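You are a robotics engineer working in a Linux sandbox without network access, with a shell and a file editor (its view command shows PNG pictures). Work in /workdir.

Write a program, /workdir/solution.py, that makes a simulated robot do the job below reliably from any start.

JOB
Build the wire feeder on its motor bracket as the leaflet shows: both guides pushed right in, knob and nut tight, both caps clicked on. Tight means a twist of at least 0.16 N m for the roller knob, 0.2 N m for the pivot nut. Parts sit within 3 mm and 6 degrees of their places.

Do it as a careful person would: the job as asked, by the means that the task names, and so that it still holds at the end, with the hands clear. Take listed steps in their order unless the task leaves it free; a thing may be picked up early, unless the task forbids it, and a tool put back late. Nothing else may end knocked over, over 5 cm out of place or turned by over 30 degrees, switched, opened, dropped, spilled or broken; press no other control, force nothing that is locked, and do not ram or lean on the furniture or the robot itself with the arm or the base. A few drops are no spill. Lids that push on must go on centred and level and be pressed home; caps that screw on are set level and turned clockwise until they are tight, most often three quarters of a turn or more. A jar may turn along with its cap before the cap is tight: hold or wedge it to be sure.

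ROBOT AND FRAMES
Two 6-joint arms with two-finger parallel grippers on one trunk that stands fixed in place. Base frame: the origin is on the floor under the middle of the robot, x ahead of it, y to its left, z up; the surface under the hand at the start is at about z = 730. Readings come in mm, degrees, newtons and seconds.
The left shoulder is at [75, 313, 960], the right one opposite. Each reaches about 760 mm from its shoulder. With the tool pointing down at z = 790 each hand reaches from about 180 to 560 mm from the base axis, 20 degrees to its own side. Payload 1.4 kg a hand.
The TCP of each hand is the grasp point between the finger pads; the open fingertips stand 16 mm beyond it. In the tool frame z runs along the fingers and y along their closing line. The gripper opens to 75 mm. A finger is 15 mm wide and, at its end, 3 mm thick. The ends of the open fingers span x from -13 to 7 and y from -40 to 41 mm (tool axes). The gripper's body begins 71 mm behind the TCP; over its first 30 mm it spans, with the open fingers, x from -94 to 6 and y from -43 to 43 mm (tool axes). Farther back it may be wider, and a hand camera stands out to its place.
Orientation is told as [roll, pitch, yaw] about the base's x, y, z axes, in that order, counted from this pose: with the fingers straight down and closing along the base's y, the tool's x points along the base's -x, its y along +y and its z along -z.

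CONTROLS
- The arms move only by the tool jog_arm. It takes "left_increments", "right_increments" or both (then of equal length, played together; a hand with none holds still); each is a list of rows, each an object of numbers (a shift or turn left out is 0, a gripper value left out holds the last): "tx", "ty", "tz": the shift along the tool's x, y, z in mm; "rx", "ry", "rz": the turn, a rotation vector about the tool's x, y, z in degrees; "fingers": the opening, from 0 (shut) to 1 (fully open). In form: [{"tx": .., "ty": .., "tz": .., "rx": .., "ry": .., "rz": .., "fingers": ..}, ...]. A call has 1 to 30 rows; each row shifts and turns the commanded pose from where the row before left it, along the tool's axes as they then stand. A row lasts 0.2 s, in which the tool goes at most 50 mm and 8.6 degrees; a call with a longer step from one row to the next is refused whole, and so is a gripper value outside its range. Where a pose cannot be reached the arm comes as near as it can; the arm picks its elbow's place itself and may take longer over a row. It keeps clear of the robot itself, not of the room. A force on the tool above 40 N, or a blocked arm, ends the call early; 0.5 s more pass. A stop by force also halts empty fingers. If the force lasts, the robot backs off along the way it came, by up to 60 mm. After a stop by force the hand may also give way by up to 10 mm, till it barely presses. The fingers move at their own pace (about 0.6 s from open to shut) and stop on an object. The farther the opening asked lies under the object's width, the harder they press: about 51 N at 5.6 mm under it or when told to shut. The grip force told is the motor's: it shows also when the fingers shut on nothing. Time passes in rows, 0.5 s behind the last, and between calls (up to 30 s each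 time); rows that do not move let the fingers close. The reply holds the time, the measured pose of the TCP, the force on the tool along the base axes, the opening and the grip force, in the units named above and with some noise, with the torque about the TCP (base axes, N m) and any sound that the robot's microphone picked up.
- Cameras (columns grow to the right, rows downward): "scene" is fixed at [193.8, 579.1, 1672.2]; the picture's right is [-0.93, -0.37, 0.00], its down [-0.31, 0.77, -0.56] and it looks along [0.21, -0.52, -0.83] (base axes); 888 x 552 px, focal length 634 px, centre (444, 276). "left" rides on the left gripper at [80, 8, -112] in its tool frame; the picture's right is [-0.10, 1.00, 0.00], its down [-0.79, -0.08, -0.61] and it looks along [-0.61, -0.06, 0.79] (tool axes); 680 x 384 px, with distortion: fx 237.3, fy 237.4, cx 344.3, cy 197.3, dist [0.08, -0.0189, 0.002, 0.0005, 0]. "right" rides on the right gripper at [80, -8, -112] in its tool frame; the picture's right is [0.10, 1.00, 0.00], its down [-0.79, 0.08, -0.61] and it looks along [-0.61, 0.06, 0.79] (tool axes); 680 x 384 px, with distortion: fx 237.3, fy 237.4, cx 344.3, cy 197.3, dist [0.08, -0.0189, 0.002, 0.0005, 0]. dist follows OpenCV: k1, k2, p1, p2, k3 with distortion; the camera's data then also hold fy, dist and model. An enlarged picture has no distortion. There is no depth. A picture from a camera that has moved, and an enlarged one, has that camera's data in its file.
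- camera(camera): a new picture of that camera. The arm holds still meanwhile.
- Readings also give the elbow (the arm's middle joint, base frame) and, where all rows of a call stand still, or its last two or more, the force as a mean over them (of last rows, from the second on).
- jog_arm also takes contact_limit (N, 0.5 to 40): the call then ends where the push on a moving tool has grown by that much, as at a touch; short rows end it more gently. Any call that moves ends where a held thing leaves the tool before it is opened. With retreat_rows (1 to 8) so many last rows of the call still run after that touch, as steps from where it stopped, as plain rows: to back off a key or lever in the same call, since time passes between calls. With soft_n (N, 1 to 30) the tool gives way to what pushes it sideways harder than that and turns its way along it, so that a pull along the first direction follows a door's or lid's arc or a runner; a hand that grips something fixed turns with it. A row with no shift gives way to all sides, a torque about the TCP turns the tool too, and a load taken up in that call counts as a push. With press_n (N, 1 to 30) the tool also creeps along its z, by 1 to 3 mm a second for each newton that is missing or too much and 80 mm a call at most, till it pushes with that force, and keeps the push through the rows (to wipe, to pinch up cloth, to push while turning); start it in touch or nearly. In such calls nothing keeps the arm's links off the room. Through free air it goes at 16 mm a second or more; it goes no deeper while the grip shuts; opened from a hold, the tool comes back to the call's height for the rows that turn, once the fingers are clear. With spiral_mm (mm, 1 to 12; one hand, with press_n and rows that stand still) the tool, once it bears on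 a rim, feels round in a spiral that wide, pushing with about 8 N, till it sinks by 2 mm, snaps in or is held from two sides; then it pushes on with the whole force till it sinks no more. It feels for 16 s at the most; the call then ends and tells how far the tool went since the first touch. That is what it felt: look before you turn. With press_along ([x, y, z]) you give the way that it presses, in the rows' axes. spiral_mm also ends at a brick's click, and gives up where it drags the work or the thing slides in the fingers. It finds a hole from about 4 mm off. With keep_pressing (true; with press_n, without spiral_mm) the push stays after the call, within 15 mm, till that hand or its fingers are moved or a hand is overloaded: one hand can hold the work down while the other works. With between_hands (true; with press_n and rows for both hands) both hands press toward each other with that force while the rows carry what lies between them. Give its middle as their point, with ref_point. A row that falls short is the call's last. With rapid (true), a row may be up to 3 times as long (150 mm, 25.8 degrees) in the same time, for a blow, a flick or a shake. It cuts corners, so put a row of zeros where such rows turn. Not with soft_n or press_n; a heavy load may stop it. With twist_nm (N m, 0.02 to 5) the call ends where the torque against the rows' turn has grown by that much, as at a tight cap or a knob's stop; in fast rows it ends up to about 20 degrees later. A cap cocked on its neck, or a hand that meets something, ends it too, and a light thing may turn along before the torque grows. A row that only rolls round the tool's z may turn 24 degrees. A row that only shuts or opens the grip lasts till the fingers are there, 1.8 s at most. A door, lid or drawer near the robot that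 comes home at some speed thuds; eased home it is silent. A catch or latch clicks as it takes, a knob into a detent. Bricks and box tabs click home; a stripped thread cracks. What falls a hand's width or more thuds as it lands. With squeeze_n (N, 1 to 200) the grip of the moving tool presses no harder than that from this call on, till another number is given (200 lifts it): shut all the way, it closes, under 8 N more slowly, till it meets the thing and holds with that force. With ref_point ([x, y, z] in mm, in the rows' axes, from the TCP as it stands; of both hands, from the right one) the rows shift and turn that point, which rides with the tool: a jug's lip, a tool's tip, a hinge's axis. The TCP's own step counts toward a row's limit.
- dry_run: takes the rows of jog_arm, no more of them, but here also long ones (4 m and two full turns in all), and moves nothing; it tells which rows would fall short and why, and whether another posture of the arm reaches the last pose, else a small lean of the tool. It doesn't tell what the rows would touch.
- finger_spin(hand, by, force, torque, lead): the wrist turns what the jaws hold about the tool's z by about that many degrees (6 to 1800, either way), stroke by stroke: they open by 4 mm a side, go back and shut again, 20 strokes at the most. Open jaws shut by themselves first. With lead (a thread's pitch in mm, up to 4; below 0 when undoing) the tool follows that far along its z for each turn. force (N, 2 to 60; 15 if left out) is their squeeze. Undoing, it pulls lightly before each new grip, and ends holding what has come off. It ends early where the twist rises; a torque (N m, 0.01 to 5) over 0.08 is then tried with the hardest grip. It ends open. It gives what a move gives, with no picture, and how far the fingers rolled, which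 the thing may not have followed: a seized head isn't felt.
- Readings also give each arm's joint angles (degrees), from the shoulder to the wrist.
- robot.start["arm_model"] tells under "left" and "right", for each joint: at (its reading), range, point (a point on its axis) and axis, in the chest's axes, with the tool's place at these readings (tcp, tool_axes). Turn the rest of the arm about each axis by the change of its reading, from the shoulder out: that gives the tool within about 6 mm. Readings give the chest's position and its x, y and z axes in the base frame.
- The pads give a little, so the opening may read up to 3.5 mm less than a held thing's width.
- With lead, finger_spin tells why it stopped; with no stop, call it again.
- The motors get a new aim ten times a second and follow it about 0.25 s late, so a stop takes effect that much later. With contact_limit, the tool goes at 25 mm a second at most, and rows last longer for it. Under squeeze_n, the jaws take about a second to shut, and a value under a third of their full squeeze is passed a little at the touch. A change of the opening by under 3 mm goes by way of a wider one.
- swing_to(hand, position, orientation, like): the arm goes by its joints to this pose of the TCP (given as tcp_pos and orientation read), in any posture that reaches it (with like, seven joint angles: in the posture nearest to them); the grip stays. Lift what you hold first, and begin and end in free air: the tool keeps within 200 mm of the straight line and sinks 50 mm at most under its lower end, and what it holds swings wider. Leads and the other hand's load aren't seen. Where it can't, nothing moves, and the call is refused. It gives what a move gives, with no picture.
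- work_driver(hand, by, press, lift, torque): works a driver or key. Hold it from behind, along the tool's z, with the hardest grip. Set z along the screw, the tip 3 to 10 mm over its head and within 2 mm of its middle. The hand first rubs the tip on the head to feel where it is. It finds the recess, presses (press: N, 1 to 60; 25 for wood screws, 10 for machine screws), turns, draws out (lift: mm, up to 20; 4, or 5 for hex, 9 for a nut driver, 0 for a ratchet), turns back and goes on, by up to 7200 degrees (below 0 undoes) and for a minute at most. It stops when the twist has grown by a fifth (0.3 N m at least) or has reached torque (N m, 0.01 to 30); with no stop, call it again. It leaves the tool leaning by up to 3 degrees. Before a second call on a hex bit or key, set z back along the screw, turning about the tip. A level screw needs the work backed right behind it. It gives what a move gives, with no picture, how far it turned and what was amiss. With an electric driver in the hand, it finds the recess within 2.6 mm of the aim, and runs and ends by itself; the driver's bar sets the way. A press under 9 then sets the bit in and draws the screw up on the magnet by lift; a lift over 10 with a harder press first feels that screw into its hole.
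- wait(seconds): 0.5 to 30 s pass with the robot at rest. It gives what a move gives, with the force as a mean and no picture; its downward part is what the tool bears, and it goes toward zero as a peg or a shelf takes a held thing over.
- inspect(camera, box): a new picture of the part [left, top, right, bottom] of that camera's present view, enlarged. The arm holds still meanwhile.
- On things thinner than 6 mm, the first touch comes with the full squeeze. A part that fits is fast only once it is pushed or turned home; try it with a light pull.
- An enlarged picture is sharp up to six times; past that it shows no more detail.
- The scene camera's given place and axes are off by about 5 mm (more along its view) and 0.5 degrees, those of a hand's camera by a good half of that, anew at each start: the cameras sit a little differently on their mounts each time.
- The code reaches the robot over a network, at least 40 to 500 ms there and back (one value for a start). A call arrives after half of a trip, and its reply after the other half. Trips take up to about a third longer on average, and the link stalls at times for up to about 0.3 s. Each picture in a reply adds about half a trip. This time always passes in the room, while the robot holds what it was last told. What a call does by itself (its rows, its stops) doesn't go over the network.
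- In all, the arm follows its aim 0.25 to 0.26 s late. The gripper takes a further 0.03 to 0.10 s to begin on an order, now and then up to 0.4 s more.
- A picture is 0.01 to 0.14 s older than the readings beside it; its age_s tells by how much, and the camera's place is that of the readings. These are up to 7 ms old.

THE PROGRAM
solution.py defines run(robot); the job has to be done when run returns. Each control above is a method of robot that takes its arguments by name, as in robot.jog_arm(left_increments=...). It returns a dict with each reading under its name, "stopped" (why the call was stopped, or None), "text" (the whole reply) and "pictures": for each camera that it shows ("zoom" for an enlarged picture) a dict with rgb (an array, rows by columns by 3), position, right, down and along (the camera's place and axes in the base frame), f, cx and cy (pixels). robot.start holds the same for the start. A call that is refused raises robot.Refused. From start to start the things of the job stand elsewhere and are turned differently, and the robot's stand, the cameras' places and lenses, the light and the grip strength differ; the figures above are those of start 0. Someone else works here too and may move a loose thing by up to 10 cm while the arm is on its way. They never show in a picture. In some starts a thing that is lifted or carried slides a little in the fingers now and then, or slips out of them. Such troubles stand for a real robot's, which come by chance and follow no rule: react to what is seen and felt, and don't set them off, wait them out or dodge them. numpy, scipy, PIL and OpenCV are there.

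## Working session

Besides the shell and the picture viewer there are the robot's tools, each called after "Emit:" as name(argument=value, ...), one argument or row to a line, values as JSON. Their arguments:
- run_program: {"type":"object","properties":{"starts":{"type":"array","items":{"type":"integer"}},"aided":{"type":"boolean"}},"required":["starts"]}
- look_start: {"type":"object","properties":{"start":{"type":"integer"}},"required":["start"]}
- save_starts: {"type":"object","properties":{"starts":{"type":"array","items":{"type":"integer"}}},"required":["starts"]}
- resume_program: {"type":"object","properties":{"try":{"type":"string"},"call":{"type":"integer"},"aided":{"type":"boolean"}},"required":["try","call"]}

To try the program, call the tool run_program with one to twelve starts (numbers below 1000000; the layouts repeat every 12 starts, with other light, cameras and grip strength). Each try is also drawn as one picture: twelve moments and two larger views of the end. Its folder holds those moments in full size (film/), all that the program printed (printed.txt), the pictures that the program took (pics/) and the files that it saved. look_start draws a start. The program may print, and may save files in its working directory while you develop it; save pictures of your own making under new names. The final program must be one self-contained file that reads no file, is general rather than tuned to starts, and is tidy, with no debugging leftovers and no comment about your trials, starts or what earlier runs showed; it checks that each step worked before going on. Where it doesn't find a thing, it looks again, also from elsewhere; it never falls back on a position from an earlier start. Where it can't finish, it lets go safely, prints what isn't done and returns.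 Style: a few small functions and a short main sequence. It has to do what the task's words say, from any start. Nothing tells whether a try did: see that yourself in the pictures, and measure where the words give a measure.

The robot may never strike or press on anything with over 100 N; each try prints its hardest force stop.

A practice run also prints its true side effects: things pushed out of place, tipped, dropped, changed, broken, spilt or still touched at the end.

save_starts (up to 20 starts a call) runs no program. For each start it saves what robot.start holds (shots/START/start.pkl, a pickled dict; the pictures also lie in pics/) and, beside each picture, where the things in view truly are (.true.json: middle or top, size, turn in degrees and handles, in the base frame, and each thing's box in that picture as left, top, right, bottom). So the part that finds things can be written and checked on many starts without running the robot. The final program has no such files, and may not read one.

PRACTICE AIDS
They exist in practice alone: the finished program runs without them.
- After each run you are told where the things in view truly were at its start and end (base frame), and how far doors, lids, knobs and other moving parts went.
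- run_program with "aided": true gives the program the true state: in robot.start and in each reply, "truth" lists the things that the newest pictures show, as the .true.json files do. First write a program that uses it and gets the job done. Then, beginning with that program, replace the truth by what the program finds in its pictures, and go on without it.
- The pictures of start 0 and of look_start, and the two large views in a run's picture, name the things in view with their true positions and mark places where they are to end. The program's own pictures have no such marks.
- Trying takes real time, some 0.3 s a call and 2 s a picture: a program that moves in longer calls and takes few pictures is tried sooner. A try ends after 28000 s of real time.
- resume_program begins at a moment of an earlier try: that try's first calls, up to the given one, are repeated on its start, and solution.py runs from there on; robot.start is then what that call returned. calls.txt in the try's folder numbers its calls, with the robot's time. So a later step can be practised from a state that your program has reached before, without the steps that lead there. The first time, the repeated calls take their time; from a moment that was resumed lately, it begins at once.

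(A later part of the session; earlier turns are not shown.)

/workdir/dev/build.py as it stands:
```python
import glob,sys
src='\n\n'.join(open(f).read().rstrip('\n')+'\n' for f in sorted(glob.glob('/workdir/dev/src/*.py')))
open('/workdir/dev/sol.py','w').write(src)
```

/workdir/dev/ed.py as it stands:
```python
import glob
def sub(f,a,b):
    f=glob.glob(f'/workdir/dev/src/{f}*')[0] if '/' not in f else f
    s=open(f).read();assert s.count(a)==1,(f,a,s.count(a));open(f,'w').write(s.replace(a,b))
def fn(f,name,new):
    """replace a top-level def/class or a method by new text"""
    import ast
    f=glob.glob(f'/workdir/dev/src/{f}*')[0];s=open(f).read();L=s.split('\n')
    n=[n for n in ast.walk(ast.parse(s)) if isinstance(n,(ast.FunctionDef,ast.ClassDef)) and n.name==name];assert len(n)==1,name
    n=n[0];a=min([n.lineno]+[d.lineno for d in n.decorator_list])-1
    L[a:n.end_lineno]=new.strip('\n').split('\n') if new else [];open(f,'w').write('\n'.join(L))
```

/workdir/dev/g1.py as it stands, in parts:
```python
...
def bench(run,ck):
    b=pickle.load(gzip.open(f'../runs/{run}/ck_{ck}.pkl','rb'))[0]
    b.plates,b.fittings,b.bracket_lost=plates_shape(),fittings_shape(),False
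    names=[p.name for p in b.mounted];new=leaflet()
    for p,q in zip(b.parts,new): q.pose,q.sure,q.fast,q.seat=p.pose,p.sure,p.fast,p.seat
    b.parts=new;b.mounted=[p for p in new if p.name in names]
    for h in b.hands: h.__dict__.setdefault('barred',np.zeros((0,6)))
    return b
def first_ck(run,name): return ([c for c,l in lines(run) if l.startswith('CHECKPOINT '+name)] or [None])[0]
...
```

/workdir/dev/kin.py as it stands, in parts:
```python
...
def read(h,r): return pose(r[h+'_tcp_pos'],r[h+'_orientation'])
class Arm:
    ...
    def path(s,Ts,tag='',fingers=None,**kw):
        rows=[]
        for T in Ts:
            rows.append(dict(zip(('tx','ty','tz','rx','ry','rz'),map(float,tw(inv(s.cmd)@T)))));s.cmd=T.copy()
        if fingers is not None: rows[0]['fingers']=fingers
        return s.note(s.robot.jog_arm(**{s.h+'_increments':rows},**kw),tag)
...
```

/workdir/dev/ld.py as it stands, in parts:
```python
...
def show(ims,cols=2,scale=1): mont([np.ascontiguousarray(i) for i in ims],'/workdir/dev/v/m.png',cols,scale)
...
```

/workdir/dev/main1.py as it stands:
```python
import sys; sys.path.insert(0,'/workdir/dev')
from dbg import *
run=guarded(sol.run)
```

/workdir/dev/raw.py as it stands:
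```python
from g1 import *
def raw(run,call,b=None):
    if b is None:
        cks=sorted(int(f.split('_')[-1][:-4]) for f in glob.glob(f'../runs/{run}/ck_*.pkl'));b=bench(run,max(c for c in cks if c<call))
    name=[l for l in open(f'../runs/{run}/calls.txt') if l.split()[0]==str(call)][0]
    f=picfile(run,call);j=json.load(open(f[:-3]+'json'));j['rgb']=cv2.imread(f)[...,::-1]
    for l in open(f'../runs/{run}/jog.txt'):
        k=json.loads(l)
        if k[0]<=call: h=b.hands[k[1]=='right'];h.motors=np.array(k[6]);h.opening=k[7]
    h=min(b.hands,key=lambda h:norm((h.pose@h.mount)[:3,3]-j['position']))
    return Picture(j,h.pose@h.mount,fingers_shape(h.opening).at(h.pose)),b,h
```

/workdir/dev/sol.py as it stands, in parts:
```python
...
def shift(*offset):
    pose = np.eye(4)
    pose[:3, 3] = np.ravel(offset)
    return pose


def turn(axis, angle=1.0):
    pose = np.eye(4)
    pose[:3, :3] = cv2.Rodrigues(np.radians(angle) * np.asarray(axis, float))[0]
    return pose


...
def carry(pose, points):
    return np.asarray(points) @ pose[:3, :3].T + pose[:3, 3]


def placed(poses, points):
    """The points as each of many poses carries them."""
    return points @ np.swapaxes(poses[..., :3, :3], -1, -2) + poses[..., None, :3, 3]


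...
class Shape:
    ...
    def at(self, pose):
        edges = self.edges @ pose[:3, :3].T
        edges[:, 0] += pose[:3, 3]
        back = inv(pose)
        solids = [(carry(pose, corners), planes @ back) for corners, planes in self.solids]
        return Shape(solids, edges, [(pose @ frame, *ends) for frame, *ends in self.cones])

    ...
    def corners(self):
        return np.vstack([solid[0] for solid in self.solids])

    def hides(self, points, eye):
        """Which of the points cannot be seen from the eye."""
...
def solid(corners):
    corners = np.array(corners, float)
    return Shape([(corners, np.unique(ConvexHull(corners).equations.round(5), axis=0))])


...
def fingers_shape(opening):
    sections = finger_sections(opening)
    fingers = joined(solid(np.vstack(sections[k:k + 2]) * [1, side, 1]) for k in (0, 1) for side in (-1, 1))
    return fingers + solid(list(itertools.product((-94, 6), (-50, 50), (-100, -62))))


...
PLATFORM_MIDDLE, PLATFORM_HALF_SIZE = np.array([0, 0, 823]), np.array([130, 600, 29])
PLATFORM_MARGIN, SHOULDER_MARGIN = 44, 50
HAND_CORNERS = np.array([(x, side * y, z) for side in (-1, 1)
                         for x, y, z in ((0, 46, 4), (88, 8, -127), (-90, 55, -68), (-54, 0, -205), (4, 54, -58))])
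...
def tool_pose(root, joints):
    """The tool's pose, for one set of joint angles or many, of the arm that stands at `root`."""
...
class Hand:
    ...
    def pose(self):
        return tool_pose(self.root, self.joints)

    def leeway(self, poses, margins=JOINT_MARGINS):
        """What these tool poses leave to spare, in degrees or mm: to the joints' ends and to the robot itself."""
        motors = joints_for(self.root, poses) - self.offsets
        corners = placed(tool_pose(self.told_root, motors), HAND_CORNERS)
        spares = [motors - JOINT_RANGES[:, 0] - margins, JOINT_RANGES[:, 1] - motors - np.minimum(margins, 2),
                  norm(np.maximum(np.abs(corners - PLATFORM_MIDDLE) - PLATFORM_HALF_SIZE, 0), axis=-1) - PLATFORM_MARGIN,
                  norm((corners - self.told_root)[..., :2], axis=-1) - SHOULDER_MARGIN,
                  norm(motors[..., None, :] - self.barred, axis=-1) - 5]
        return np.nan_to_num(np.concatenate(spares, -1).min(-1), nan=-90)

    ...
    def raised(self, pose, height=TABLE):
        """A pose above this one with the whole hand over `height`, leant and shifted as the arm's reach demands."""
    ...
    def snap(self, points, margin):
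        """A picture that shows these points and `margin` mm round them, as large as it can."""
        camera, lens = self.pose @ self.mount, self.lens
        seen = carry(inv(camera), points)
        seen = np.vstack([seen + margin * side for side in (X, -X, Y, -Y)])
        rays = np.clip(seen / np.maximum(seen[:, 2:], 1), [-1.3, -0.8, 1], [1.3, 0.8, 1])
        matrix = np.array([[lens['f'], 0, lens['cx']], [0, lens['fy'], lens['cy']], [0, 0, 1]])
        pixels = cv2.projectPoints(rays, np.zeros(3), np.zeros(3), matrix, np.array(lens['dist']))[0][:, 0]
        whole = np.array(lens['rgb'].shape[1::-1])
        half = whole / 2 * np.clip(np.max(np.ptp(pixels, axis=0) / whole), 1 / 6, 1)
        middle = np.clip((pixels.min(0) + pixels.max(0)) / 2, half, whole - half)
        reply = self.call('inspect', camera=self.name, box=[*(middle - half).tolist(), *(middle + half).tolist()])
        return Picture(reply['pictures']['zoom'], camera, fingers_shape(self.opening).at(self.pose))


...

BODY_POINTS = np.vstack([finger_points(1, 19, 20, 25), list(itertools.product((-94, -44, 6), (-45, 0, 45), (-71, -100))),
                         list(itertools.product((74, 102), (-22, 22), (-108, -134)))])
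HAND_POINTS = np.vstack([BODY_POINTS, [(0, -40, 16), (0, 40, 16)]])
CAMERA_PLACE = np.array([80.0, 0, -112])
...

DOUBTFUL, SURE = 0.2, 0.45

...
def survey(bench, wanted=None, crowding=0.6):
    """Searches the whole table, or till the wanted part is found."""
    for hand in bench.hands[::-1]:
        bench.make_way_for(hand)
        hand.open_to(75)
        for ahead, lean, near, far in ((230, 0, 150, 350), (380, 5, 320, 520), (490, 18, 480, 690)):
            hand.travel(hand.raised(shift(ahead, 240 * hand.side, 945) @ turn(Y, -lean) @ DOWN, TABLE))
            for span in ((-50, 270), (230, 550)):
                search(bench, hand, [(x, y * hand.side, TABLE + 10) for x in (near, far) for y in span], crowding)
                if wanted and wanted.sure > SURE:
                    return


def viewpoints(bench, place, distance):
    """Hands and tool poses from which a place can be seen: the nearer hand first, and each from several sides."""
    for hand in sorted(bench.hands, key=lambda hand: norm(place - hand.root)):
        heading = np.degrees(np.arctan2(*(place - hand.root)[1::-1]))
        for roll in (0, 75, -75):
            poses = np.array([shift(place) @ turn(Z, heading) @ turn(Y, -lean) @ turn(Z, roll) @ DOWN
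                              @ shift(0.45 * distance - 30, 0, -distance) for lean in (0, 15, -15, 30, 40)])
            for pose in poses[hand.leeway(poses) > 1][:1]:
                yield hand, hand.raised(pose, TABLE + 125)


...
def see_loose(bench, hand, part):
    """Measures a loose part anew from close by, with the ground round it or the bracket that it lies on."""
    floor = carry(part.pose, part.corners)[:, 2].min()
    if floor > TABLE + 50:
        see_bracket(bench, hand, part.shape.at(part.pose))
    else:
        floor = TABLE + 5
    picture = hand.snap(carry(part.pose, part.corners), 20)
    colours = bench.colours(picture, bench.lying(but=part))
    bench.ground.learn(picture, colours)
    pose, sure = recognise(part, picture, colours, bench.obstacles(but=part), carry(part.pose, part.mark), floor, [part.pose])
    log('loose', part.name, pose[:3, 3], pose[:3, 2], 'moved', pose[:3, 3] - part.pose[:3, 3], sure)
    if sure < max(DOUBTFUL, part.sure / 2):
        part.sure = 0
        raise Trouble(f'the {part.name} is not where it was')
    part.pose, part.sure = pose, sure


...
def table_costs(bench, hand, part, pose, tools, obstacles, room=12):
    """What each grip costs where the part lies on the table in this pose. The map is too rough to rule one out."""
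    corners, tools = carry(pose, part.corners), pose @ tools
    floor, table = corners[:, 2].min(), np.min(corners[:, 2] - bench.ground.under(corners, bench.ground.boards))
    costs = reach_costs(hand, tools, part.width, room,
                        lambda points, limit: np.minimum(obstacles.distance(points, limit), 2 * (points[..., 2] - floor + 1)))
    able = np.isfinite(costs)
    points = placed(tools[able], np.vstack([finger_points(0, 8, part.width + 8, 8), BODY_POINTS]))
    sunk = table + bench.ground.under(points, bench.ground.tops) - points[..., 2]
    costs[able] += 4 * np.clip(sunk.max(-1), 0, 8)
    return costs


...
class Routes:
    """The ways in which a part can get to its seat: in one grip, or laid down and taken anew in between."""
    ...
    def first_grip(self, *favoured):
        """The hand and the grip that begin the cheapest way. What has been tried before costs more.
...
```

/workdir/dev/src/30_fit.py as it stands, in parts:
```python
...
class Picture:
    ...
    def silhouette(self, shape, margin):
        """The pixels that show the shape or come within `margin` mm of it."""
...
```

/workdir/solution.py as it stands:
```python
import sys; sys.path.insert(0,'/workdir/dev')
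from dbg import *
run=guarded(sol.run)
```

View /workdir/dev/v/m.png

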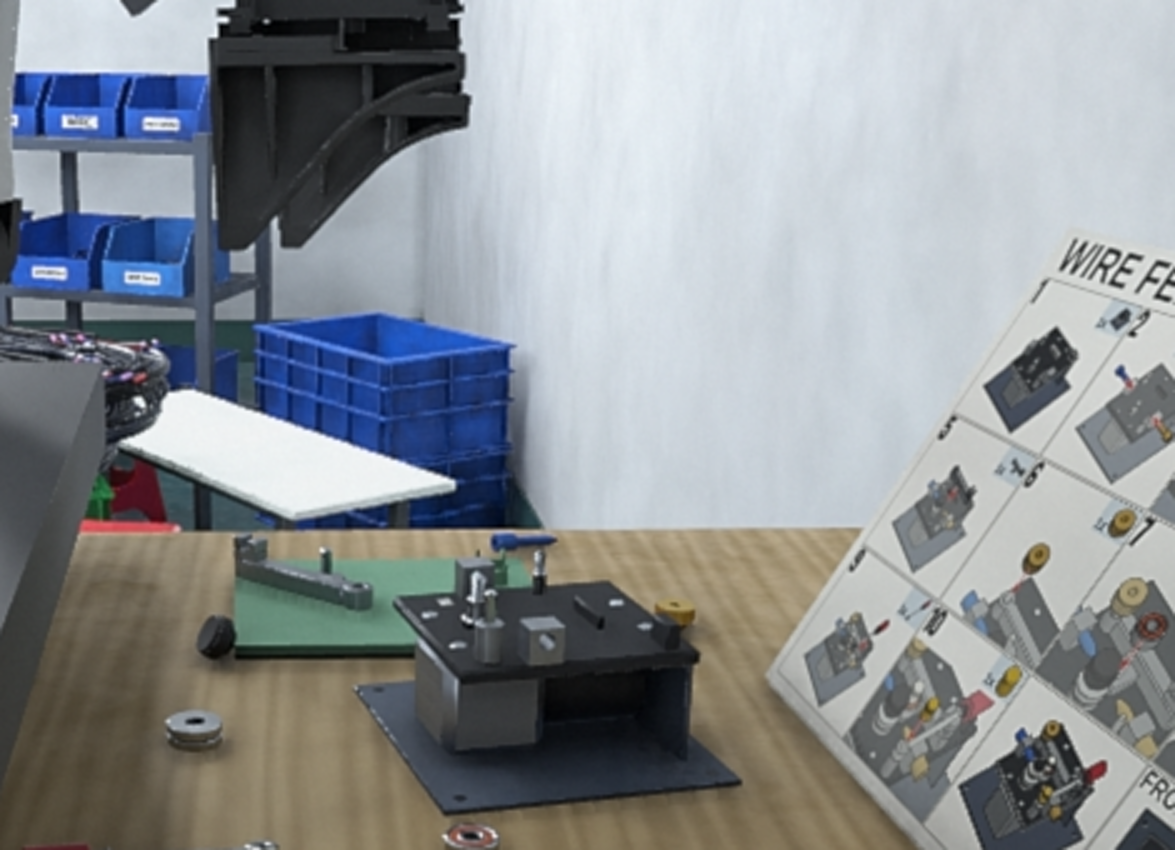

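```bash
cd /workdir/dev; for r in 037_start46 040_start58 042_start22; do echo $r; grep -a "plan bearing cap\|loose bearing cap\|TROUBLE.*cap\|'bearing cap', 0.[3-9]\|fell short" ../runs/$r/o.txt | cut -c1-170 | head -24; done; cat > p3.py <<'E'
from raw import *
b=bench('041_start70',84)
for h in b.hands:
  for ahead in (230,250,270):
    for z in (925,945):
      print(h.name,ahead,z,[(lean,round(float(h.leeway(T:=shift(ahead,240*h.side,z)@turn(Y,-lean)@DOWN))),(T@h.mount)[[0,2],3].round()) for lean in (0,-5,-10,-15)])
E
python3 p3.py
```

```text
037_start46
[858] blob [ 157.89 -284.32  744.  ] [('bearing cap', 0.53)]
[858] plan bearing cap 15.37 direct 15.37 here 6.99 1 spin 225 tilt 22.50 3
[861] loose bearing cap [ 167.94 -297.24  734.42] [-0.13  0.17  0.98] moved [-3.27 -1.38 -7.73] 0.70
[861] plan bearing cap 16.48 direct 16.48 here 3.83 1 spin 210 tilt 37.50 4
040_start58
042_start22
[926] plan bearing cap 38.23 direct inf here 1.91 0 spin 15 tilt -135.00 0 hold 0
[929] loose bearing cap [320.43 204.82 744.49] [-0.94  0.35  0.03] moved [-15.13 -12.15 -12.67] 0.00
[929] TROUBLE the bearing cap is not where it was
[998] TROUBLE the bearing cap is not to be found
[1044] blob [ 159.71 -274.43  744.  ] [('bearing cap', 0.43)]
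[1067] plan bearing cap 16.20 direct 16.20 here 7.75 1 spin 240 tilt 22.50 4 hold 0
[1069] TROUBLE the right hand fell short
[1069] plan bearing cap 19.72 direct 19.72 here 10.10 1 spin 255 tilt 22.50 4 hold 0
[1070] TROUBLE the right hand fell short
[1070] plan bearing cap 22.16 direct 22.16 here 10.86 1 spin 225 tilt 30.00 4 hold 0
[1071] TROUBLE the right hand fell short
[1071] plan bearing cap 24.71 direct 24.71 here 14.12 1 spin 255 tilt 22.50 4 hold 0
[1072] TROUBLE the right hand fell short
[1072] plan bearing cap 26.64 direct 26.64 here 14.86 1 spin 225 tilt 22.50 3 hold 0
[1075] loose bearing cap [ 168.53 -295.07  732.63] [-0.14  0.07  0.99] moved [ -3.54   0.1  -10.7 ] 0.20
[1075] TROUBLE the bearing cap is not where it was
[1080] TROUBLE the right hand fell short
[1088] blob [ 169.72 -299.67  744.  ] [('bearing cap', 0.72)]
[1088] plan bearing cap 23.36 direct 23.36 here 12.29 1 spin 330 tilt 30.00 4 hold 0
[1091] loose bearing cap [ 167.37 -296.45  733.85] [ 0.03 -0.    1.  ] moved [-1.81  1.78  1.97] 0.74
[1091] plan bearing cap 20.44 direct 20.44 here 9.37 1 spin 15 tilt 30.00 4 hold 0
left 230 925 [(0, 22, array([ 153., 1031.])), (-5, 19, array([ 162., 1038.])), (-10, 16, array([ 172., 1043.])), (-15, 13, array([ 183., 1048.]))]
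left 230 945 [(0, 18, array([ 153., 1051.])), (-5, 15, array([ 162., 1058.])), (-10, 12, array([ 172., 1063.])), (-15, 9, array([ 183., 1068.]))]
left 250 925 [(0, 23, array([ 173., 1031.])), (-5, 20, array([ 182., 1038.])), (-10, 16, array([ 192., 1043.])), (-15, 13, array([ 203., 1048.]))]
left 250 945 [(0, 18, array([ 173., 1051.])), (-5, 15, array([ 182., 1058.])), (-10, 12, array([ 192., 1063.])), (-15, 8, array([ 203., 1068.]))]
left 270 925 [(0, 23, array([ 193., 1031.])), (-5, 20, array([ 202., 1038.])), (-10, 16, array([ 212., 1043.])), (-15, 12, array([ 223., 1048.]))]
left 270 945 [(0, 19, array([ 193., 1051.])), (-5, 15, array([ 202., 1058.])), (-10, 11, array([ 212., 1063.])), (-15, 8, array([ 223., 1068.]))]
right 230 925 [(0, 23, array([ 149., 1035.])), (-5, 20, array([ 159., 1042.])), (-10, 17, array([ 170., 1048.])), (-15, 14, array([ 181., 1053.]))]
right 230 945 [(0, 18, array([ 149., 1055.])), (-5, 15, array([ 159., 1062.])), (-10, 12, array([ 170., 1068.])), (-15, 9, array([ 181., 1073.]))]
right 250 925 [(0, 24, array([ 169., 1035.])), (-5, 20, array([ 179., 1042.])), (-10, 17, array([ 190., 1048.])), (-15, 13, array([ 201., 1053.]))]
right 250 945 [(0, 19, array([ 169., 1055.])), (-5, 15, array([ 179., 1062.])), (-10, 12, array([ 190., 1068.])), (-15, 8, array([ 201., 1073.]))]
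right 270 925 [(0, 24, array([ 189., 1035.])), (-5, 20, array([ 199., 1042.])), (-10, 16, array([ 210., 1048.])), (-15, 12, array([ 221., 1053.]))]
right 270 945 [(0, 19, array([ 189., 1055.])), (-5, 15, array([ 199., 1062.])), (-10, 12, array([ 210., 1068.])), (-15, 8, array([ 221., 1073.]))]
```

```bash
cd /workdir/dev; cat > p4.py <<'E'
from raw import *
np.set_printoptions(precision=0)
for run in sorted(glob.glob('../runs/04*')+glob.glob('../runs/037*')):
    if not os.path.exists(run+'/jog.txt'): continue
    for l in open(run+'/jog.txt'):
        j=json.loads(l)
        if any('out of reach' in s for s in j[10]):
            root=np.array([60,300 if j[1]=='left' else -300,960.]);print(run[8:],j[0],[s[:150] for s in j[10]])
            for q in (j[5],j[6]):
                T=tool_pose(root,np.array(q));c=carry(T,HAND_CORNERS)
                d=norm(np.maximum(np.abs(c-PLATFORM_MIDDLE)-PLATFORM_HALF_SIZE,0),axis=-1);s=norm((c-root)[:,:2],axis=1)
                print('    ',np.array(q),T[:3,3],'plat',d.min().round(),d.argmin(),c[d.argmin()],'sh',s.min().round(),s.argmin(),c[s.argmin()])
E
python3 p4.py
```

```text
042_start22 1069 ["right hand out of reach, approached as far as the arm can: row 8 (row 8: the arm would meet the robot's body; short by 8.0 mm and 2.0 degrees)"]
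     [  4.  -1. 135.  62.  -5.  -9.] [ 185. -297.  877.] plat 58.0 0 [ 181. -343.  879.] sh 76.0 1 [ 134. -284. 1022.]
     [  4.  -1. 135.  62.  -5.  -9.] [ 185. -297.  877.] plat 58.0 0 [ 181. -343.  879.] sh 76.0 1 [ 134. -284. 1022.]
042_start22 1070 ["right hand out of reach, approached as far as the arm can: row 6 (row 6: the arm would meet the robot's body; short by 21.0 mm and 1.0 degrees)"]
     [ 15.   3. 135.  62.  -9.  -4.] [ 183. -291.  872.] plat 43.0 5 [ 172. -247.  861.] sh 82.0 1 [ 140. -283. 1020.]
     [ 15.   3. 135.  62.  -9.  -4.] [ 183. -291.  872.] plat 43.0 5 [ 172. -247.  861.] sh 82.0 1 [ 140. -283. 1020.]
042_start22 1071 ["right hand out of reach, approached as far as the arm can: row 1 (row 1: the arm would meet the robot's body; short by 2.0 mm and 3.0 degrees)"]
     [ 15.   3. 135.  62.  -9.  -5.] [ 185. -291.  874.] plat 44.0 5 [ 173. -248.  862.] sh 81.0 1 [ 139. -283. 1022.]
     [ 15.   3. 135.  62.  -9.  -5.] [ 185. -291.  874.] plat 44.0 5 [ 173. -248.  862.] sh 81.0 1 [ 139. -283. 1022.]
042_start22 1072 ["right hand out of reach, approached as far as the arm can: row 3 (row 3: the arm would meet the robot's body; short by 15.0 mm and 0.0 degrees)"]
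     [ 14.   7. 133.  62.  -8.  -3.] [ 185. -291.  868.] plat 42.0 5 [ 172. -249.  858.] sh 91.0 6 [ 145. -270. 1016.]
     [ 14.   7. 133.  62.  -8.  -3.] [ 185. -291.  868.] plat 42.0 5 [ 172. -249.  858.] sh 91.0 6 [ 145. -270. 1016.]
042_start22 1080 ["right hand out of reach, approached as far as the arm can: row 7 (row 7: the arm would meet the robot's body; short by 3.0 mm and 4.0 degrees)"]
     [ -0. -24. 135.  76.   0.  41.] [ 164. -329.  936.] plat 83.0 5 [ 134. -294.  935.] sh 73.0 9 [ 132. -291.  998.]
     [ -0. -24. 135.  76.   0.  41.] [ 164. -329.  936.] plat 83.0 5 [ 134. -294.  935.] sh 73.0 9 [ 132. -291.  998.]
```

```bash
cd /workdir/dev; cat > p5.py <<'E'
from raw import *
np.set_printoptions(precision=0)
R=[]
for run in sorted(glob.glob('../runs/0[234]*')):
    if not os.path.exists(run+'/jog.txt'): continue
    for l in open(run+'/jog.txt'):
        try: j=json.loads(l);bad=any("robot's body" in s for s in j[10])
        except Exception: continue
        root=np.array([60,300 if j[1]=='left' else -300,960.]);q=np.array(j[6])
        if q[2]<120 and not bad: continue
        T=tool_pose(root,q);c=carry(T,HAND_CORNERS);s=norm((c-root)[:,:2],axis=1);s3=norm(c-root,axis=1)
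        d=norm(np.maximum(np.abs(c-PLATFORM_MIDDLE)-PLATFORM_HALF_SIZE,0),axis=-1)
        if bad or s3.min()<115: R.append((s3.min().round(),bad,run[8:],j[0],q,s3.argmin(),c[s3.argmin()]-root,'sh',s.min().round(),s.argmin(),'plat',d.min().round()))
R.sort(key=lambda r:r[0])
for r in R[:70]: print(*r)
print(len(R))
E
python3 p5.py
```

```text
78.0 True 042_start22 1080 [ -0. -24. 135.  76.   0.  41.] 5 [ 74.   6. -25.] sh 73.0 9 plat 83.0
85.0 False 042_start22 1073 [ -1.   9. 141.  46.  -2. -17.] 1 [81. 28.  6.] sh 85.0 1 plat 45.0
85.0 False 042_start22 1074 [ -1.   9. 141.  46.  -2. -17.] 1 [80. 29.  4.] sh 84.0 1 plat 43.0
88.0 False 037_start38 525 [-21.   9. 140.  42.   2. -10.] 1 [ 87. -16.  -5.] sh 88.0 1 plat 48.0
88.0 False 037_start38 526 [-21.   9. 141.  42.   2. -10.] 1 [ 86. -15.  -5.] sh 88.0 1 plat 48.0
91.0 False 037_start46 859 [ -0.   9. 139.  46.  -2. -16.] 1 [87. 26.  6.] sh 91.0 1 plat 55.0
91.0 False 037_start46 860 [ -0.   9. 140.  46.  -2. -16.] 1 [87. 26.  5.] sh 91.0 1 plat 55.0
92.0 False 037_start38 534 [-20.  14. 142.  36.   2.  -9.] 1 [ 86. -16. -28.] sh 87.0 1 plat 48.0
93.0 False 041_start70 800 [  8.  16. 137.  48.  -1.   8.] 6 [93.  1.  3.] sh 93.0 6 plat 44.0
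93.0 False 041_start70 801 [  8.  17. 137.  48.  -1.   8.] 6 [93.  2.  2.] sh 93.0 6 plat 44.0
99.0 False 037_start38 528 [-21.  18. 143.  31.   2. -10.] 1 [ 88. -16. -43.] sh 89.0 1 plat 53.0
99.0 True 042_start22 1069 [  4.  -1. 135.  62.  -5.  -9.] 1 [74. 16. 62.] sh 76.0 1 plat 58.0
100.0 False 041_start70 803 [  5.  26. 139.  38.   1.  10.] 6 [ 93.  -6. -37.] sh 93.0 6 plat 47.0
101.0 True 042_start22 1070 [ 15.   3. 135.  62.  -9.  -4.] 6 [76. 32. 58.] sh 82.0 1 plat 43.0
101.0 True 042_start22 1071 [ 15.   3. 135.  62.  -9.  -5.] 6 [75. 32. 59.] sh 81.0 1 plat 44.0
103.0 False 041_start70 808 [  4.  24. 137.  41.   1.  11.] 6 [ 99.  -8. -27.] sh 99.0 6 plat 51.0
105.0 False 035_start34 801 [  8.  19. 135.  48.  -2.  10.] 6 [105.  -2.   1.] sh 105.0 6 plat 53.0
106.0 False 041_start70 805 [  5.  31. 140.  32.   2.  11.] 6 [ 88.  -9. -59.] sh 88.0 6 plat 52.0
107.0 False 035_start34 800 [  8.  19. 134.  48.  -2.  10.] 6 [107.  -1.   2.] sh 107.0 6 plat 56.0
107.0 True 042_start22 1072 [ 14.   7. 133.  62.  -8.  -3.] 6 [85. 30. 56.] sh 91.0 6 plat 42.0
108.0 False 037_start44 740 [ -4.  12. 136.  42.   7.  -8.] 1 [107.   7.  -4.] sh 108.0 1 plat 92.0
108.0 False 037_start44 741 [ -4.  12. 136.  42.   7.  -8.] 1 [107.   7.  -5.] sh 108.0 1 plat 92.0
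108.0 False 041_start70 806 [  5.  31. 141.  31.   1.  10.] 6 [ 87.  -7. -63.] sh 88.0 6 plat 48.0
108.0 False 041_start70 807 [  5.  31. 140.  31.   1.  10.] 6 [ 88.  -8. -63.] sh 88.0 6 plat 48.0
109.0 False 037_start46 864 [ -6.  32. 139.  35.   2. -13.] 1 [ 94.  13. -54.] sh 95.0 1 plat 51.0
110.0 False 037_start38 530 [-21.  23. 143.  27.   2.  -9.] 1 [ 89. -18. -62.] sh 91.0 1 plat 50.0
110.0 False 037_start38 533 [-20.  23. 143.  26.   2.  -9.] 1 [ 89. -17. -62.] sh 91.0 1 plat 49.0
110.0 False 037_start44 736 [ 21. -20. 132.  67.   1.  -3.] 1 [47. 17. 98.] sh 50.0 1 plat 89.0
110.0 False 037_start44 737 [ 21. -20. 132.  67.   1.  -3.] 1 [47. 17. 98.] sh 50.0 1 plat 89.0
110.0 False 037_start44 850 [ -2. -26. 133.  72.   1.  -2.] 1 [ 26.  -3. 107.] sh 26.0 1 plat 94.0
110.0 False 037_start44 851 [ -2. -26. 133.  72.   1.  -2.] 1 [ 26.  -3. 107.] sh 26.0 1 plat 94.0
110.0 False 037_start44 852 [ -2. -26. 133.  72.   1.  -2.] 1 [ 26.  -3. 107.] sh 26.0 1 plat 94.0
110.0 False 037_start44 853 [ -2. -26. 133.  72.   1.  -2.] 1 [ 26.  -3. 107.] sh 26.0 1 plat 94.0
110.0 False 037_start44 854 [ -2. -26. 133.  72.   1.  -2.] 1 [ 26.  -3. 107.] sh 26.0 1 plat 94.0
110.0 False 037_start44 855 [ -2. -26. 133.  72.   1.  -2.] 1 [ 26.  -4. 107.] sh 26.0 1 plat 94.0
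110.0 False 037_start44 856 [ -2. -26. 133.  72.   1.  -2.] 1 [ 26.  -4. 107.] sh 26.0 1 plat 94.0
110.0 False 037_start44 857 [ -2. -26. 133.  72.   1.  -2.] 1 [ 25.  -4. 107.] sh 26.0 1 plat 94.0
110.0 False 037_start44 858 [ -2. -26. 133.  72.   1.  -2.] 1 [ 25.  -3. 107.] sh 26.0 1 plat 93.0
110.0 False 037_start44 859 [ -2. -26. 133.  72.   1.  -2.] 1 [ 25.  -3. 107.] sh 25.0 1 plat 94.0
110.0 False 037_start44 860 [ -2. -26. 133.  72.   1.  -2.] 1 [ 25.  -3. 107.] sh 26.0 1 plat 94.0
110.0 False 037_start44 861 [ -2. -26. 133.  72.   1.  -2.] 1 [ 25.  -3. 107.] sh 26.0 1 plat 93.0
110.0 False 037_start44 862 [ -2. -26. 133.  72.   1.  -2.] 1 [ 25.  -3. 107.] sh 26.0 1 plat 93.0
110.0 False 037_start44 863 [ -2. -26. 133.  72.   1.  -2.] 1 [ 25.  -3. 107.] sh 26.0 1 plat 93.0
110.0 False 037_start44 864 [ -2. -26. 133.  72.   1.  -2.] 1 [ 25.  -3. 107.] sh 25.0 1 plat 93.0
110.0 False 037_start44 865 [ -2. -26. 133.  72.   1.  -2.] 1 [ 25.  -3. 107.] sh 25.0 1 plat 93.0
110.0 False 037_start44 866 [ -2. -26. 133.  72.   1.  -2.] 1 [ 25.  -3. 107.] sh 25.0 1 plat 93.0
110.0 False 037_start44 867 [ -2. -26. 133.  72.   1.  -2.] 1 [ 25.  -3. 107.] sh 25.0 1 plat 93.0
110.0 False 037_start44 868 [ -2. -26. 133.  72.   1.  -2.] 1 [ 25.  -3. 107.] sh 25.0 1 plat 93.0
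110.0 False 037_start44 869 [ -2. -26. 133.  72.   1.  -2.] 1 [ 25.  -3. 107.] sh 25.0 1 plat 93.0
110.0 False 037_start44 870 [ -2. -26. 133.  72.   1.  -2.] 1 [ 25.  -3. 107.] sh 25.0 1 plat 93.0
110.0 False 037_start44 871 [ -2. -26. 133.  72.   1.  -2.] 1 [ 25.  -3. 107.] sh 25.0 1 plat 93.0
111.0 False 037_start38 511 [-22. -18. 132.  68.   0.  -4.] 1 [ 47. -18.  99.] sh 50.0 1 plat 82.0
111.0 False 037_start38 512 [-22. -18. 132.  68.   0.  -4.] 1 [ 47. -18.  99.] sh 50.0 1 plat 81.0
111.0 False 037_start38 532 [-21.  23. 143.  26.   2.  -9.] 1 [ 89. -18. -63.] sh 91.0 1 plat 49.0
112.0 False 037_start38 531 [-21.  23. 143.  26.   2. -10.] 1 [ 90. -17. -65.] sh 91.0 1 plat 47.0
113.0 False 037_start46 865 [ -6.  34. 138.  34.   2. -13.] 1 [ 95.  14. -59.] sh 97.0 1 plat 52.0
114.0 False 037_start38 994 [-41.  13. 139.  36.  14. -18.] 1 [107. -38. -15.] sh 113.0 1 plat 45.0
114.0 False 037_start38 995 [-41.  13. 139.  36.  14. -18.] 1 [107. -37. -15.] sh 113.0 1 plat 45.0
114.0 False 037_start46 866 [ -6.  34. 138.  33.   2. -13.] 1 [ 96.  14. -60.] sh 97.0 1 plat 53.0
115.0 False 037_start38 966 [-42.  14. 138.  39.  15. -16.] 1 [106. -43. -10.] sh 114.0 1 plat 44.0
115.0 False 037_start38 967 [-42.  14. 138.  39.  15. -16.] 1 [106. -43. -11.] sh 114.0 1 plat 44.0
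115.0 False 037_start38 1058 [-41.  14. 138.  39.  15. -16.] 1 [106. -42. -10.] sh 114.0 1 plat 44.0
115.0 False 042_start22 1081 [  3. -13. 130.  76.   0.   5.] 5 [100.  50. -28.] sh 50.0 6 plat 86.0
115.0 False 042_start22 1082 [  4. -13. 130.  76.   0.   5.] 5 [100.  50. -28.] sh 50.0 6 plat 86.0
64
```

```bash
cd /workdir/dev; python3 - <<'E'
from ed import *
sub('40_',"""PLATFORM_MARGIN, SHOULDER_MARGIN = 44, 50
""","""PLATFORM = solid(list(itertools.product((-40, 100, 130, 158), range(-600, 601, 20), (800, 860))))
PLATFORM_MARGIN, UPPER_ARM_MARGIN, SHOULDER_MARGIN = 44, 50, 83
""")
sub('40_',"""                  norm((corners - self.told_root)[..., :2], axis=-1) - SHOULDER_MARGIN,
""","""                  norm((corners - self.told_root)[..., :2], axis=-1) - UPPER_ARM_MARGIN,
                  norm(corners - self.told_root - [15, 0, 25], axis=-1) - SHOULDER_MARGIN,
""")
sub('40_',"camera, fingers_shape(self.opening).at(self.pose))","camera, PLATFORM + fingers_shape(self.opening).at(self.pose))")
sub('40_',"""

BODY_POINTS =""","""

def overhung(place, tools):
    \"\"\"From which of these tool poses the robot's platform keeps the camera from seeing the place well.\"\"\"
    return PLATFORM.hides(placed(tools, CAMERA_PLACE[None])[:, 0], place - 8 * X)


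BODY_POINTS =""")
sub('55_',"((230, 0, 150, 350),","((250, -10, 145, 350),")
sub('55_',"poses[hand.leeway(poses) > 1][:1]","poses[(hand.leeway(poses) > 1) & ~overhung(place - 15 * X, poses)][:1]")
sub('60_',"""    costs[able] += 4 * np.clip(sunk.max(-1), 0, 8)
""","""    costs[able] += 4 * np.clip(sunk.max(-1), 0, 8) + 8 * overhung(corners.min(0), shift(65 * Z) @ tools[able])
""")
E
python3 build.py; cat q5.py; cat > p6.py <<'E'
from raw import *
for run in ('041_start70','037_start46'):
    b=bench(run,first_ck(run,'bearing cap'));p=b.parts[7];h,g=Routes(b,p).first_grip();T=h.raised(shift(65*Z)@p.pose@g);print(p.pose[:3,3],T[:3,3],(T@h.mount)[:3,3],h.leeway(T))
    for h,T in viewpoints(b,np.array([168,-295,730.]),200): print(h.name,T[:3,3],(T@h.mount)[:3,3],h.leeway(T))
ims=[]
for run,c in (('041_start70',35),('041_start70',42),('041_start70',44),('041_start70',802),('040_start58',35),('041_start70',804)):
    p,b,h=raw(run,c);t=time.time()
    m=p.silhouette(PLATFORM,3);print(time.time()-t);im=p.rgb.astype(np.uint8);im[cv2.Canny(m.astype(np.uint8)*255,50,100)>0]=(255,0,0);ims.append(im)
show(ims,3,.6)
E
python3 p6.py; python3 q5.py 041 2>&1 | tail -14
```

```text
from g1 import *
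import resource
run=sys.argv[1]
for d in sorted(glob.glob(f'/workdir/runs/{run}_*')):
    r=d.split('/')[-1];seen=set();out=[]
    sol.log=lambda *a:out.append(f'{a[1].split()[-1][:3]} {a[2]:.0f}{"*" if a[2]<a[4]-.01 else ""} {a[9]}/{a[11]:.0f}/{a[12]}{"H" if a[14] else ""}')
    tm=0
    for c,l in lines(r):
        n=[k for k in PARTS if l.startswith('CHECKPOINT '+k)]
        if n and n[0] not in seen:
            seen.add(n[0]);b=bench(r,c)
            p=b.parts[list(PARTS).index(n[0])]
            if p.pose is None: continue
            t=time.process_time()
            try: Routes(b,p).first_grip()
            except Trouble: pass
            tm=max(tm,time.process_time()-t)
    print(r[-2:],' | '.join(out),f'{tm:.1f}s',resource.getrusage(0).ru_maxrss//1000,'MB')
plan bearing cap 16.71 direct 16.71 here 5.57 1 spin 345 tilt 30.00 4 hold 0
[ 171.58 -296.    732.75] [ 183.18 -294.74  815.71] [ 172.74 -307.19  951.93] 1.3327342675443674
right [ 207.91 -350.84  927.2 ] [ 230.56 -430.31 1036.71] 9.982781106783293
right [ 201.5 -235.1  927.2] [ 196.01 -160.12 1041.95] 9.982781106783307
left [ 205.78 -173.34  895.44] [269.71 -96.05 980.62] 14.208505802095928
60 gui 10 0/-105/5 | gui 22* 180/82/2 | rol 8 105/-30/4 | kno 4 90/0/1 | arm 7 195/-22/4 | nut 4 135/-15/2 | bea 16 255/-30/5 | cap 5 0/0/2 | lev 28* 15/-105/3H | cap 6 0/0/2 6.7s 195 MB
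61 gui 5 180/68/4 | gui 5 180/68/4 | rol 5 15/0/2 | kno 3 45/0/1 | arm 17 195/-45/4 | nut 6 255/-30/2 | bea 8 0/0/3 | cap 5 300/0/2 | lev 9 315/-8/5 | cap 4 0/0/2 3.4s 201 MB
62 gui 5 180/68/4 | gui 5 180/68/4 | rol 9 300/-30/4 | kno 3 345/0/1 | arm 28* 0/22/2 | nut 4 225/-15/2 | bea 9 240/8/4 | cap 5 30/0/2 | lev 8 135/8/3 | cap 4 270/0/2 2.5s 221 MB
63 gui 7 180/75/4 | gui 17 0/-120/5 | rol 5 15/0/2 | kno 5 285/8/2 | arm 6 0/0/3 | nut 4 285/-15/2 | bea 8 15/0/3 | cap 5 330/0/2 | lev 10 150/0/4 | cap 7 345/-22/4 0.6s 243 MB
64 gui 21* 0/-90/0 | gui 3 0/-82/2 | rol 5 330/0/2 | kno 4 165/0/1 | arm 7 345/-15/4 | nut 5 285/-22/2 | bea 16 165/15/4 | cap 49* 60/-150/0 18.9s 317 MB
65 gui 9 180/60/3 | gui 5 180/68/4 | rol 12 270/-38/4 | kno 4 345/0/1 | arm 8 165/8/3 | nut 5 120/-22/2 | bea 16 0/-15/4 | cap 8 45/-15/3 | lev 8 0/-15/3 | cap 5 0/0/2 0.7s 317 MB
66 gui 4 180/75/4 | gui 11 180/90/5 | rol 7 0/-22/3 | kno 5 120/8/2 | arm 16 15/-8/3 | nut 5 45/-22/2 | bea 10 90/0/3 | cap 5 330/-8/3 | lev 32* 180/-30/5 | cap 5 270/0/2 7.1s 317 MB
67 gui 5 180/75/4 | gui 3 0/-82/2 | rol 7 0/-45/2 | kno 5 0/-15/2 | arm 22* 180/-90/3H | nut 6 45/-30/2 | bea 21 330/-22/5 5.7s 317 MB
68 gui 4 180/75/4 | gui 9 0/-112/5 | rol 5 150/0/2 | kno 3 165/0/1 | arm 7 345/0/3 | nut 5 15/-22/2 | bea 9 45/0/3 | cap 6 270/0/2 | lev 11 0/-38/4 | cap 5 0/0/2 0.8s 317 MB
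69 gui 5 180/68/4 | gui 3 0/-90/2 | rol 7 105/-15/3 | kno 3 75/0/1 | arm 7 165/-8/3 | nut 7 240/-30/2 | bea 11 165/8/4 | cap 5 315/0/2 | lev 11 135/8/3 | cap 4 45/0/2 0.7s 317 MB
70 gui 4 180/75/4 | gui 3 0/-82/2 | rol 5 30/0/2 | kno 22* 180/75/2 | arm 10 165/15/4 | nut 4 0/-15/0 | bea 11 195/0/3 | cap 17 345/30/4 | lev 8 195/0/3 | cap 4 0/0/2 12.0s 317 MB
71 gui 28* 0/-135/5 | gui 6 0/-98/2 | rol 5 0/-15/3 | kno 4 330/0/1 | arm 8 345/-8/3 | nut 12 300/-45/2 | bea 34* 210/-30/5 | cap 5 0/0/2 | lev 18* 180/68/2H | cap 4 0/0/2 12.4s 321 MBTraceback (most recent call last):
  File "/workdir/dev/p6.py", line 3, in <module>
    b=bench(run,first_ck(run,'bearing cap'));p=b.parts[7];h,g=Routes(b,p).first_grip();T=h.raised(shift(65*Z)@p.pose@g);print(p.pose[:3,3],T[:3,3],(T@h.mount)[:3,3],h.leeway(T))
                                                              ~~~~~~~~~~~~~~~~~~~~~~^^
  File "/workdir/dev/sol.py", line 1453, in first_grip
    part.pose = levelled(part, part.pose)
                ~~~~~~~~^^^^^^^^^^^^^^^^^
  File "/workdir/dev/sol.py", line 1346, in levelled
    return spun(pose, np.cross(Z, pose[:3, 2]))
                                  ~~~~^^^^^^^
TypeError: 'NoneType' object is not subscriptable
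```

View /workdir/dev/v/m.png

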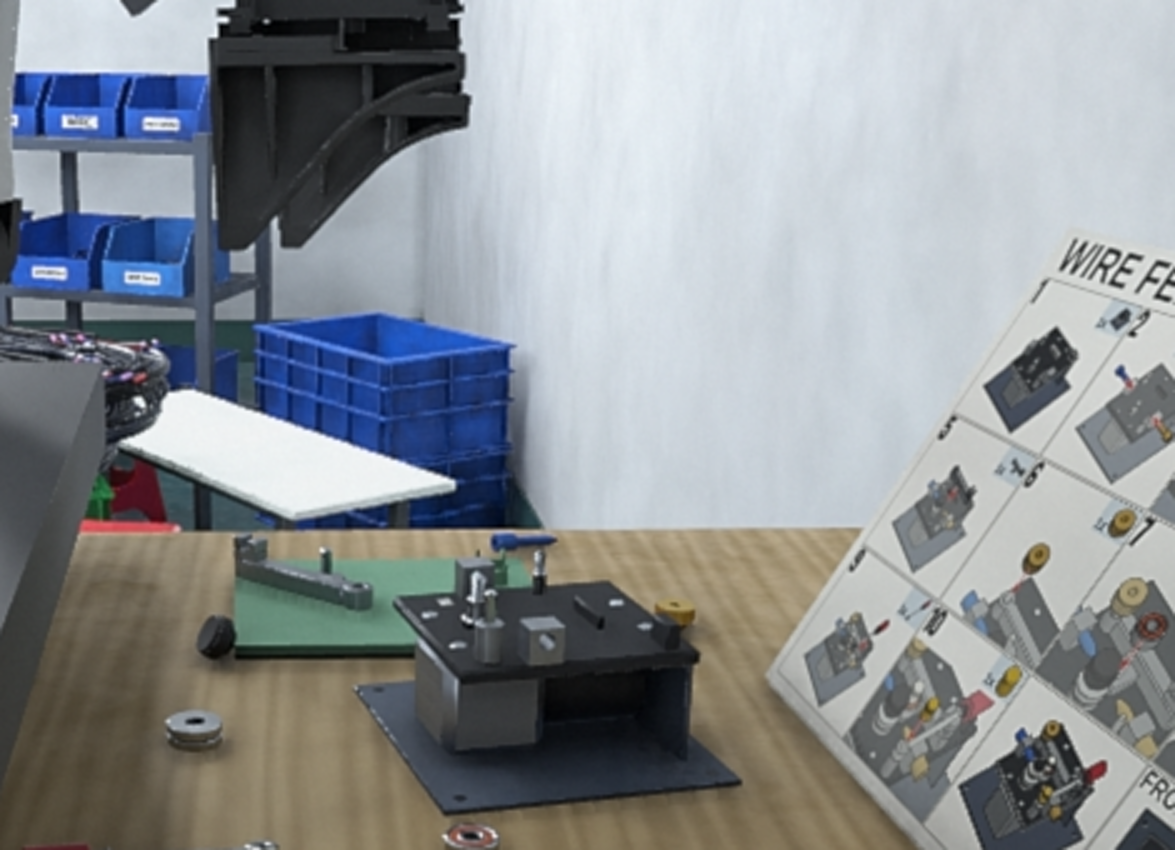

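```bash
cd /workdir/dev; python3 - <<'E'
from ed import *
sub('55_',"DOUBTFUL, SURE = 0.2, 0.45","DOUBTFUL, LIKELY, SURE = 0.2, 0.26, 0.45")
sub('55_',"if sure < max(DOUBTFUL, part.sure / 2):","if sure < max(LIKELY, part.sure / 2):")
E
cat > final.py <<'E'
"""strips the development lines from sol.py"""
import ast,sys
src=open('/workdir/dev/sol.py').read();L=src.split('\n');drop=set()
for n in ast.walk(ast.parse(src)):
    if isinstance(n,ast.Expr) and isinstance(n.value,ast.Call) and getattr(n.value.func,'id','') in('log','checkpoint'):
        drop|=set(range(n.lineno-1,n.end_lineno))
out='\n'.join(l for i,l in enumerate(L) if i not in drop);compile(out,'x','exec')
open('/workdir/dev/final_solution.py','w').write(out);print(len(out.split('\n')),'lines',len(drop),'dropped')
E
python3 build.py; python3 final.py; python3 -m pyflakes final_solution.py 2>&1 | head; cp main1.py ../solution.py; df -h /workdir | tail -1
```

```text
1838 lines 23 dropped
python3.13: No module named pyflakes
/dev/vda        252G   20G   62G  25% /
```

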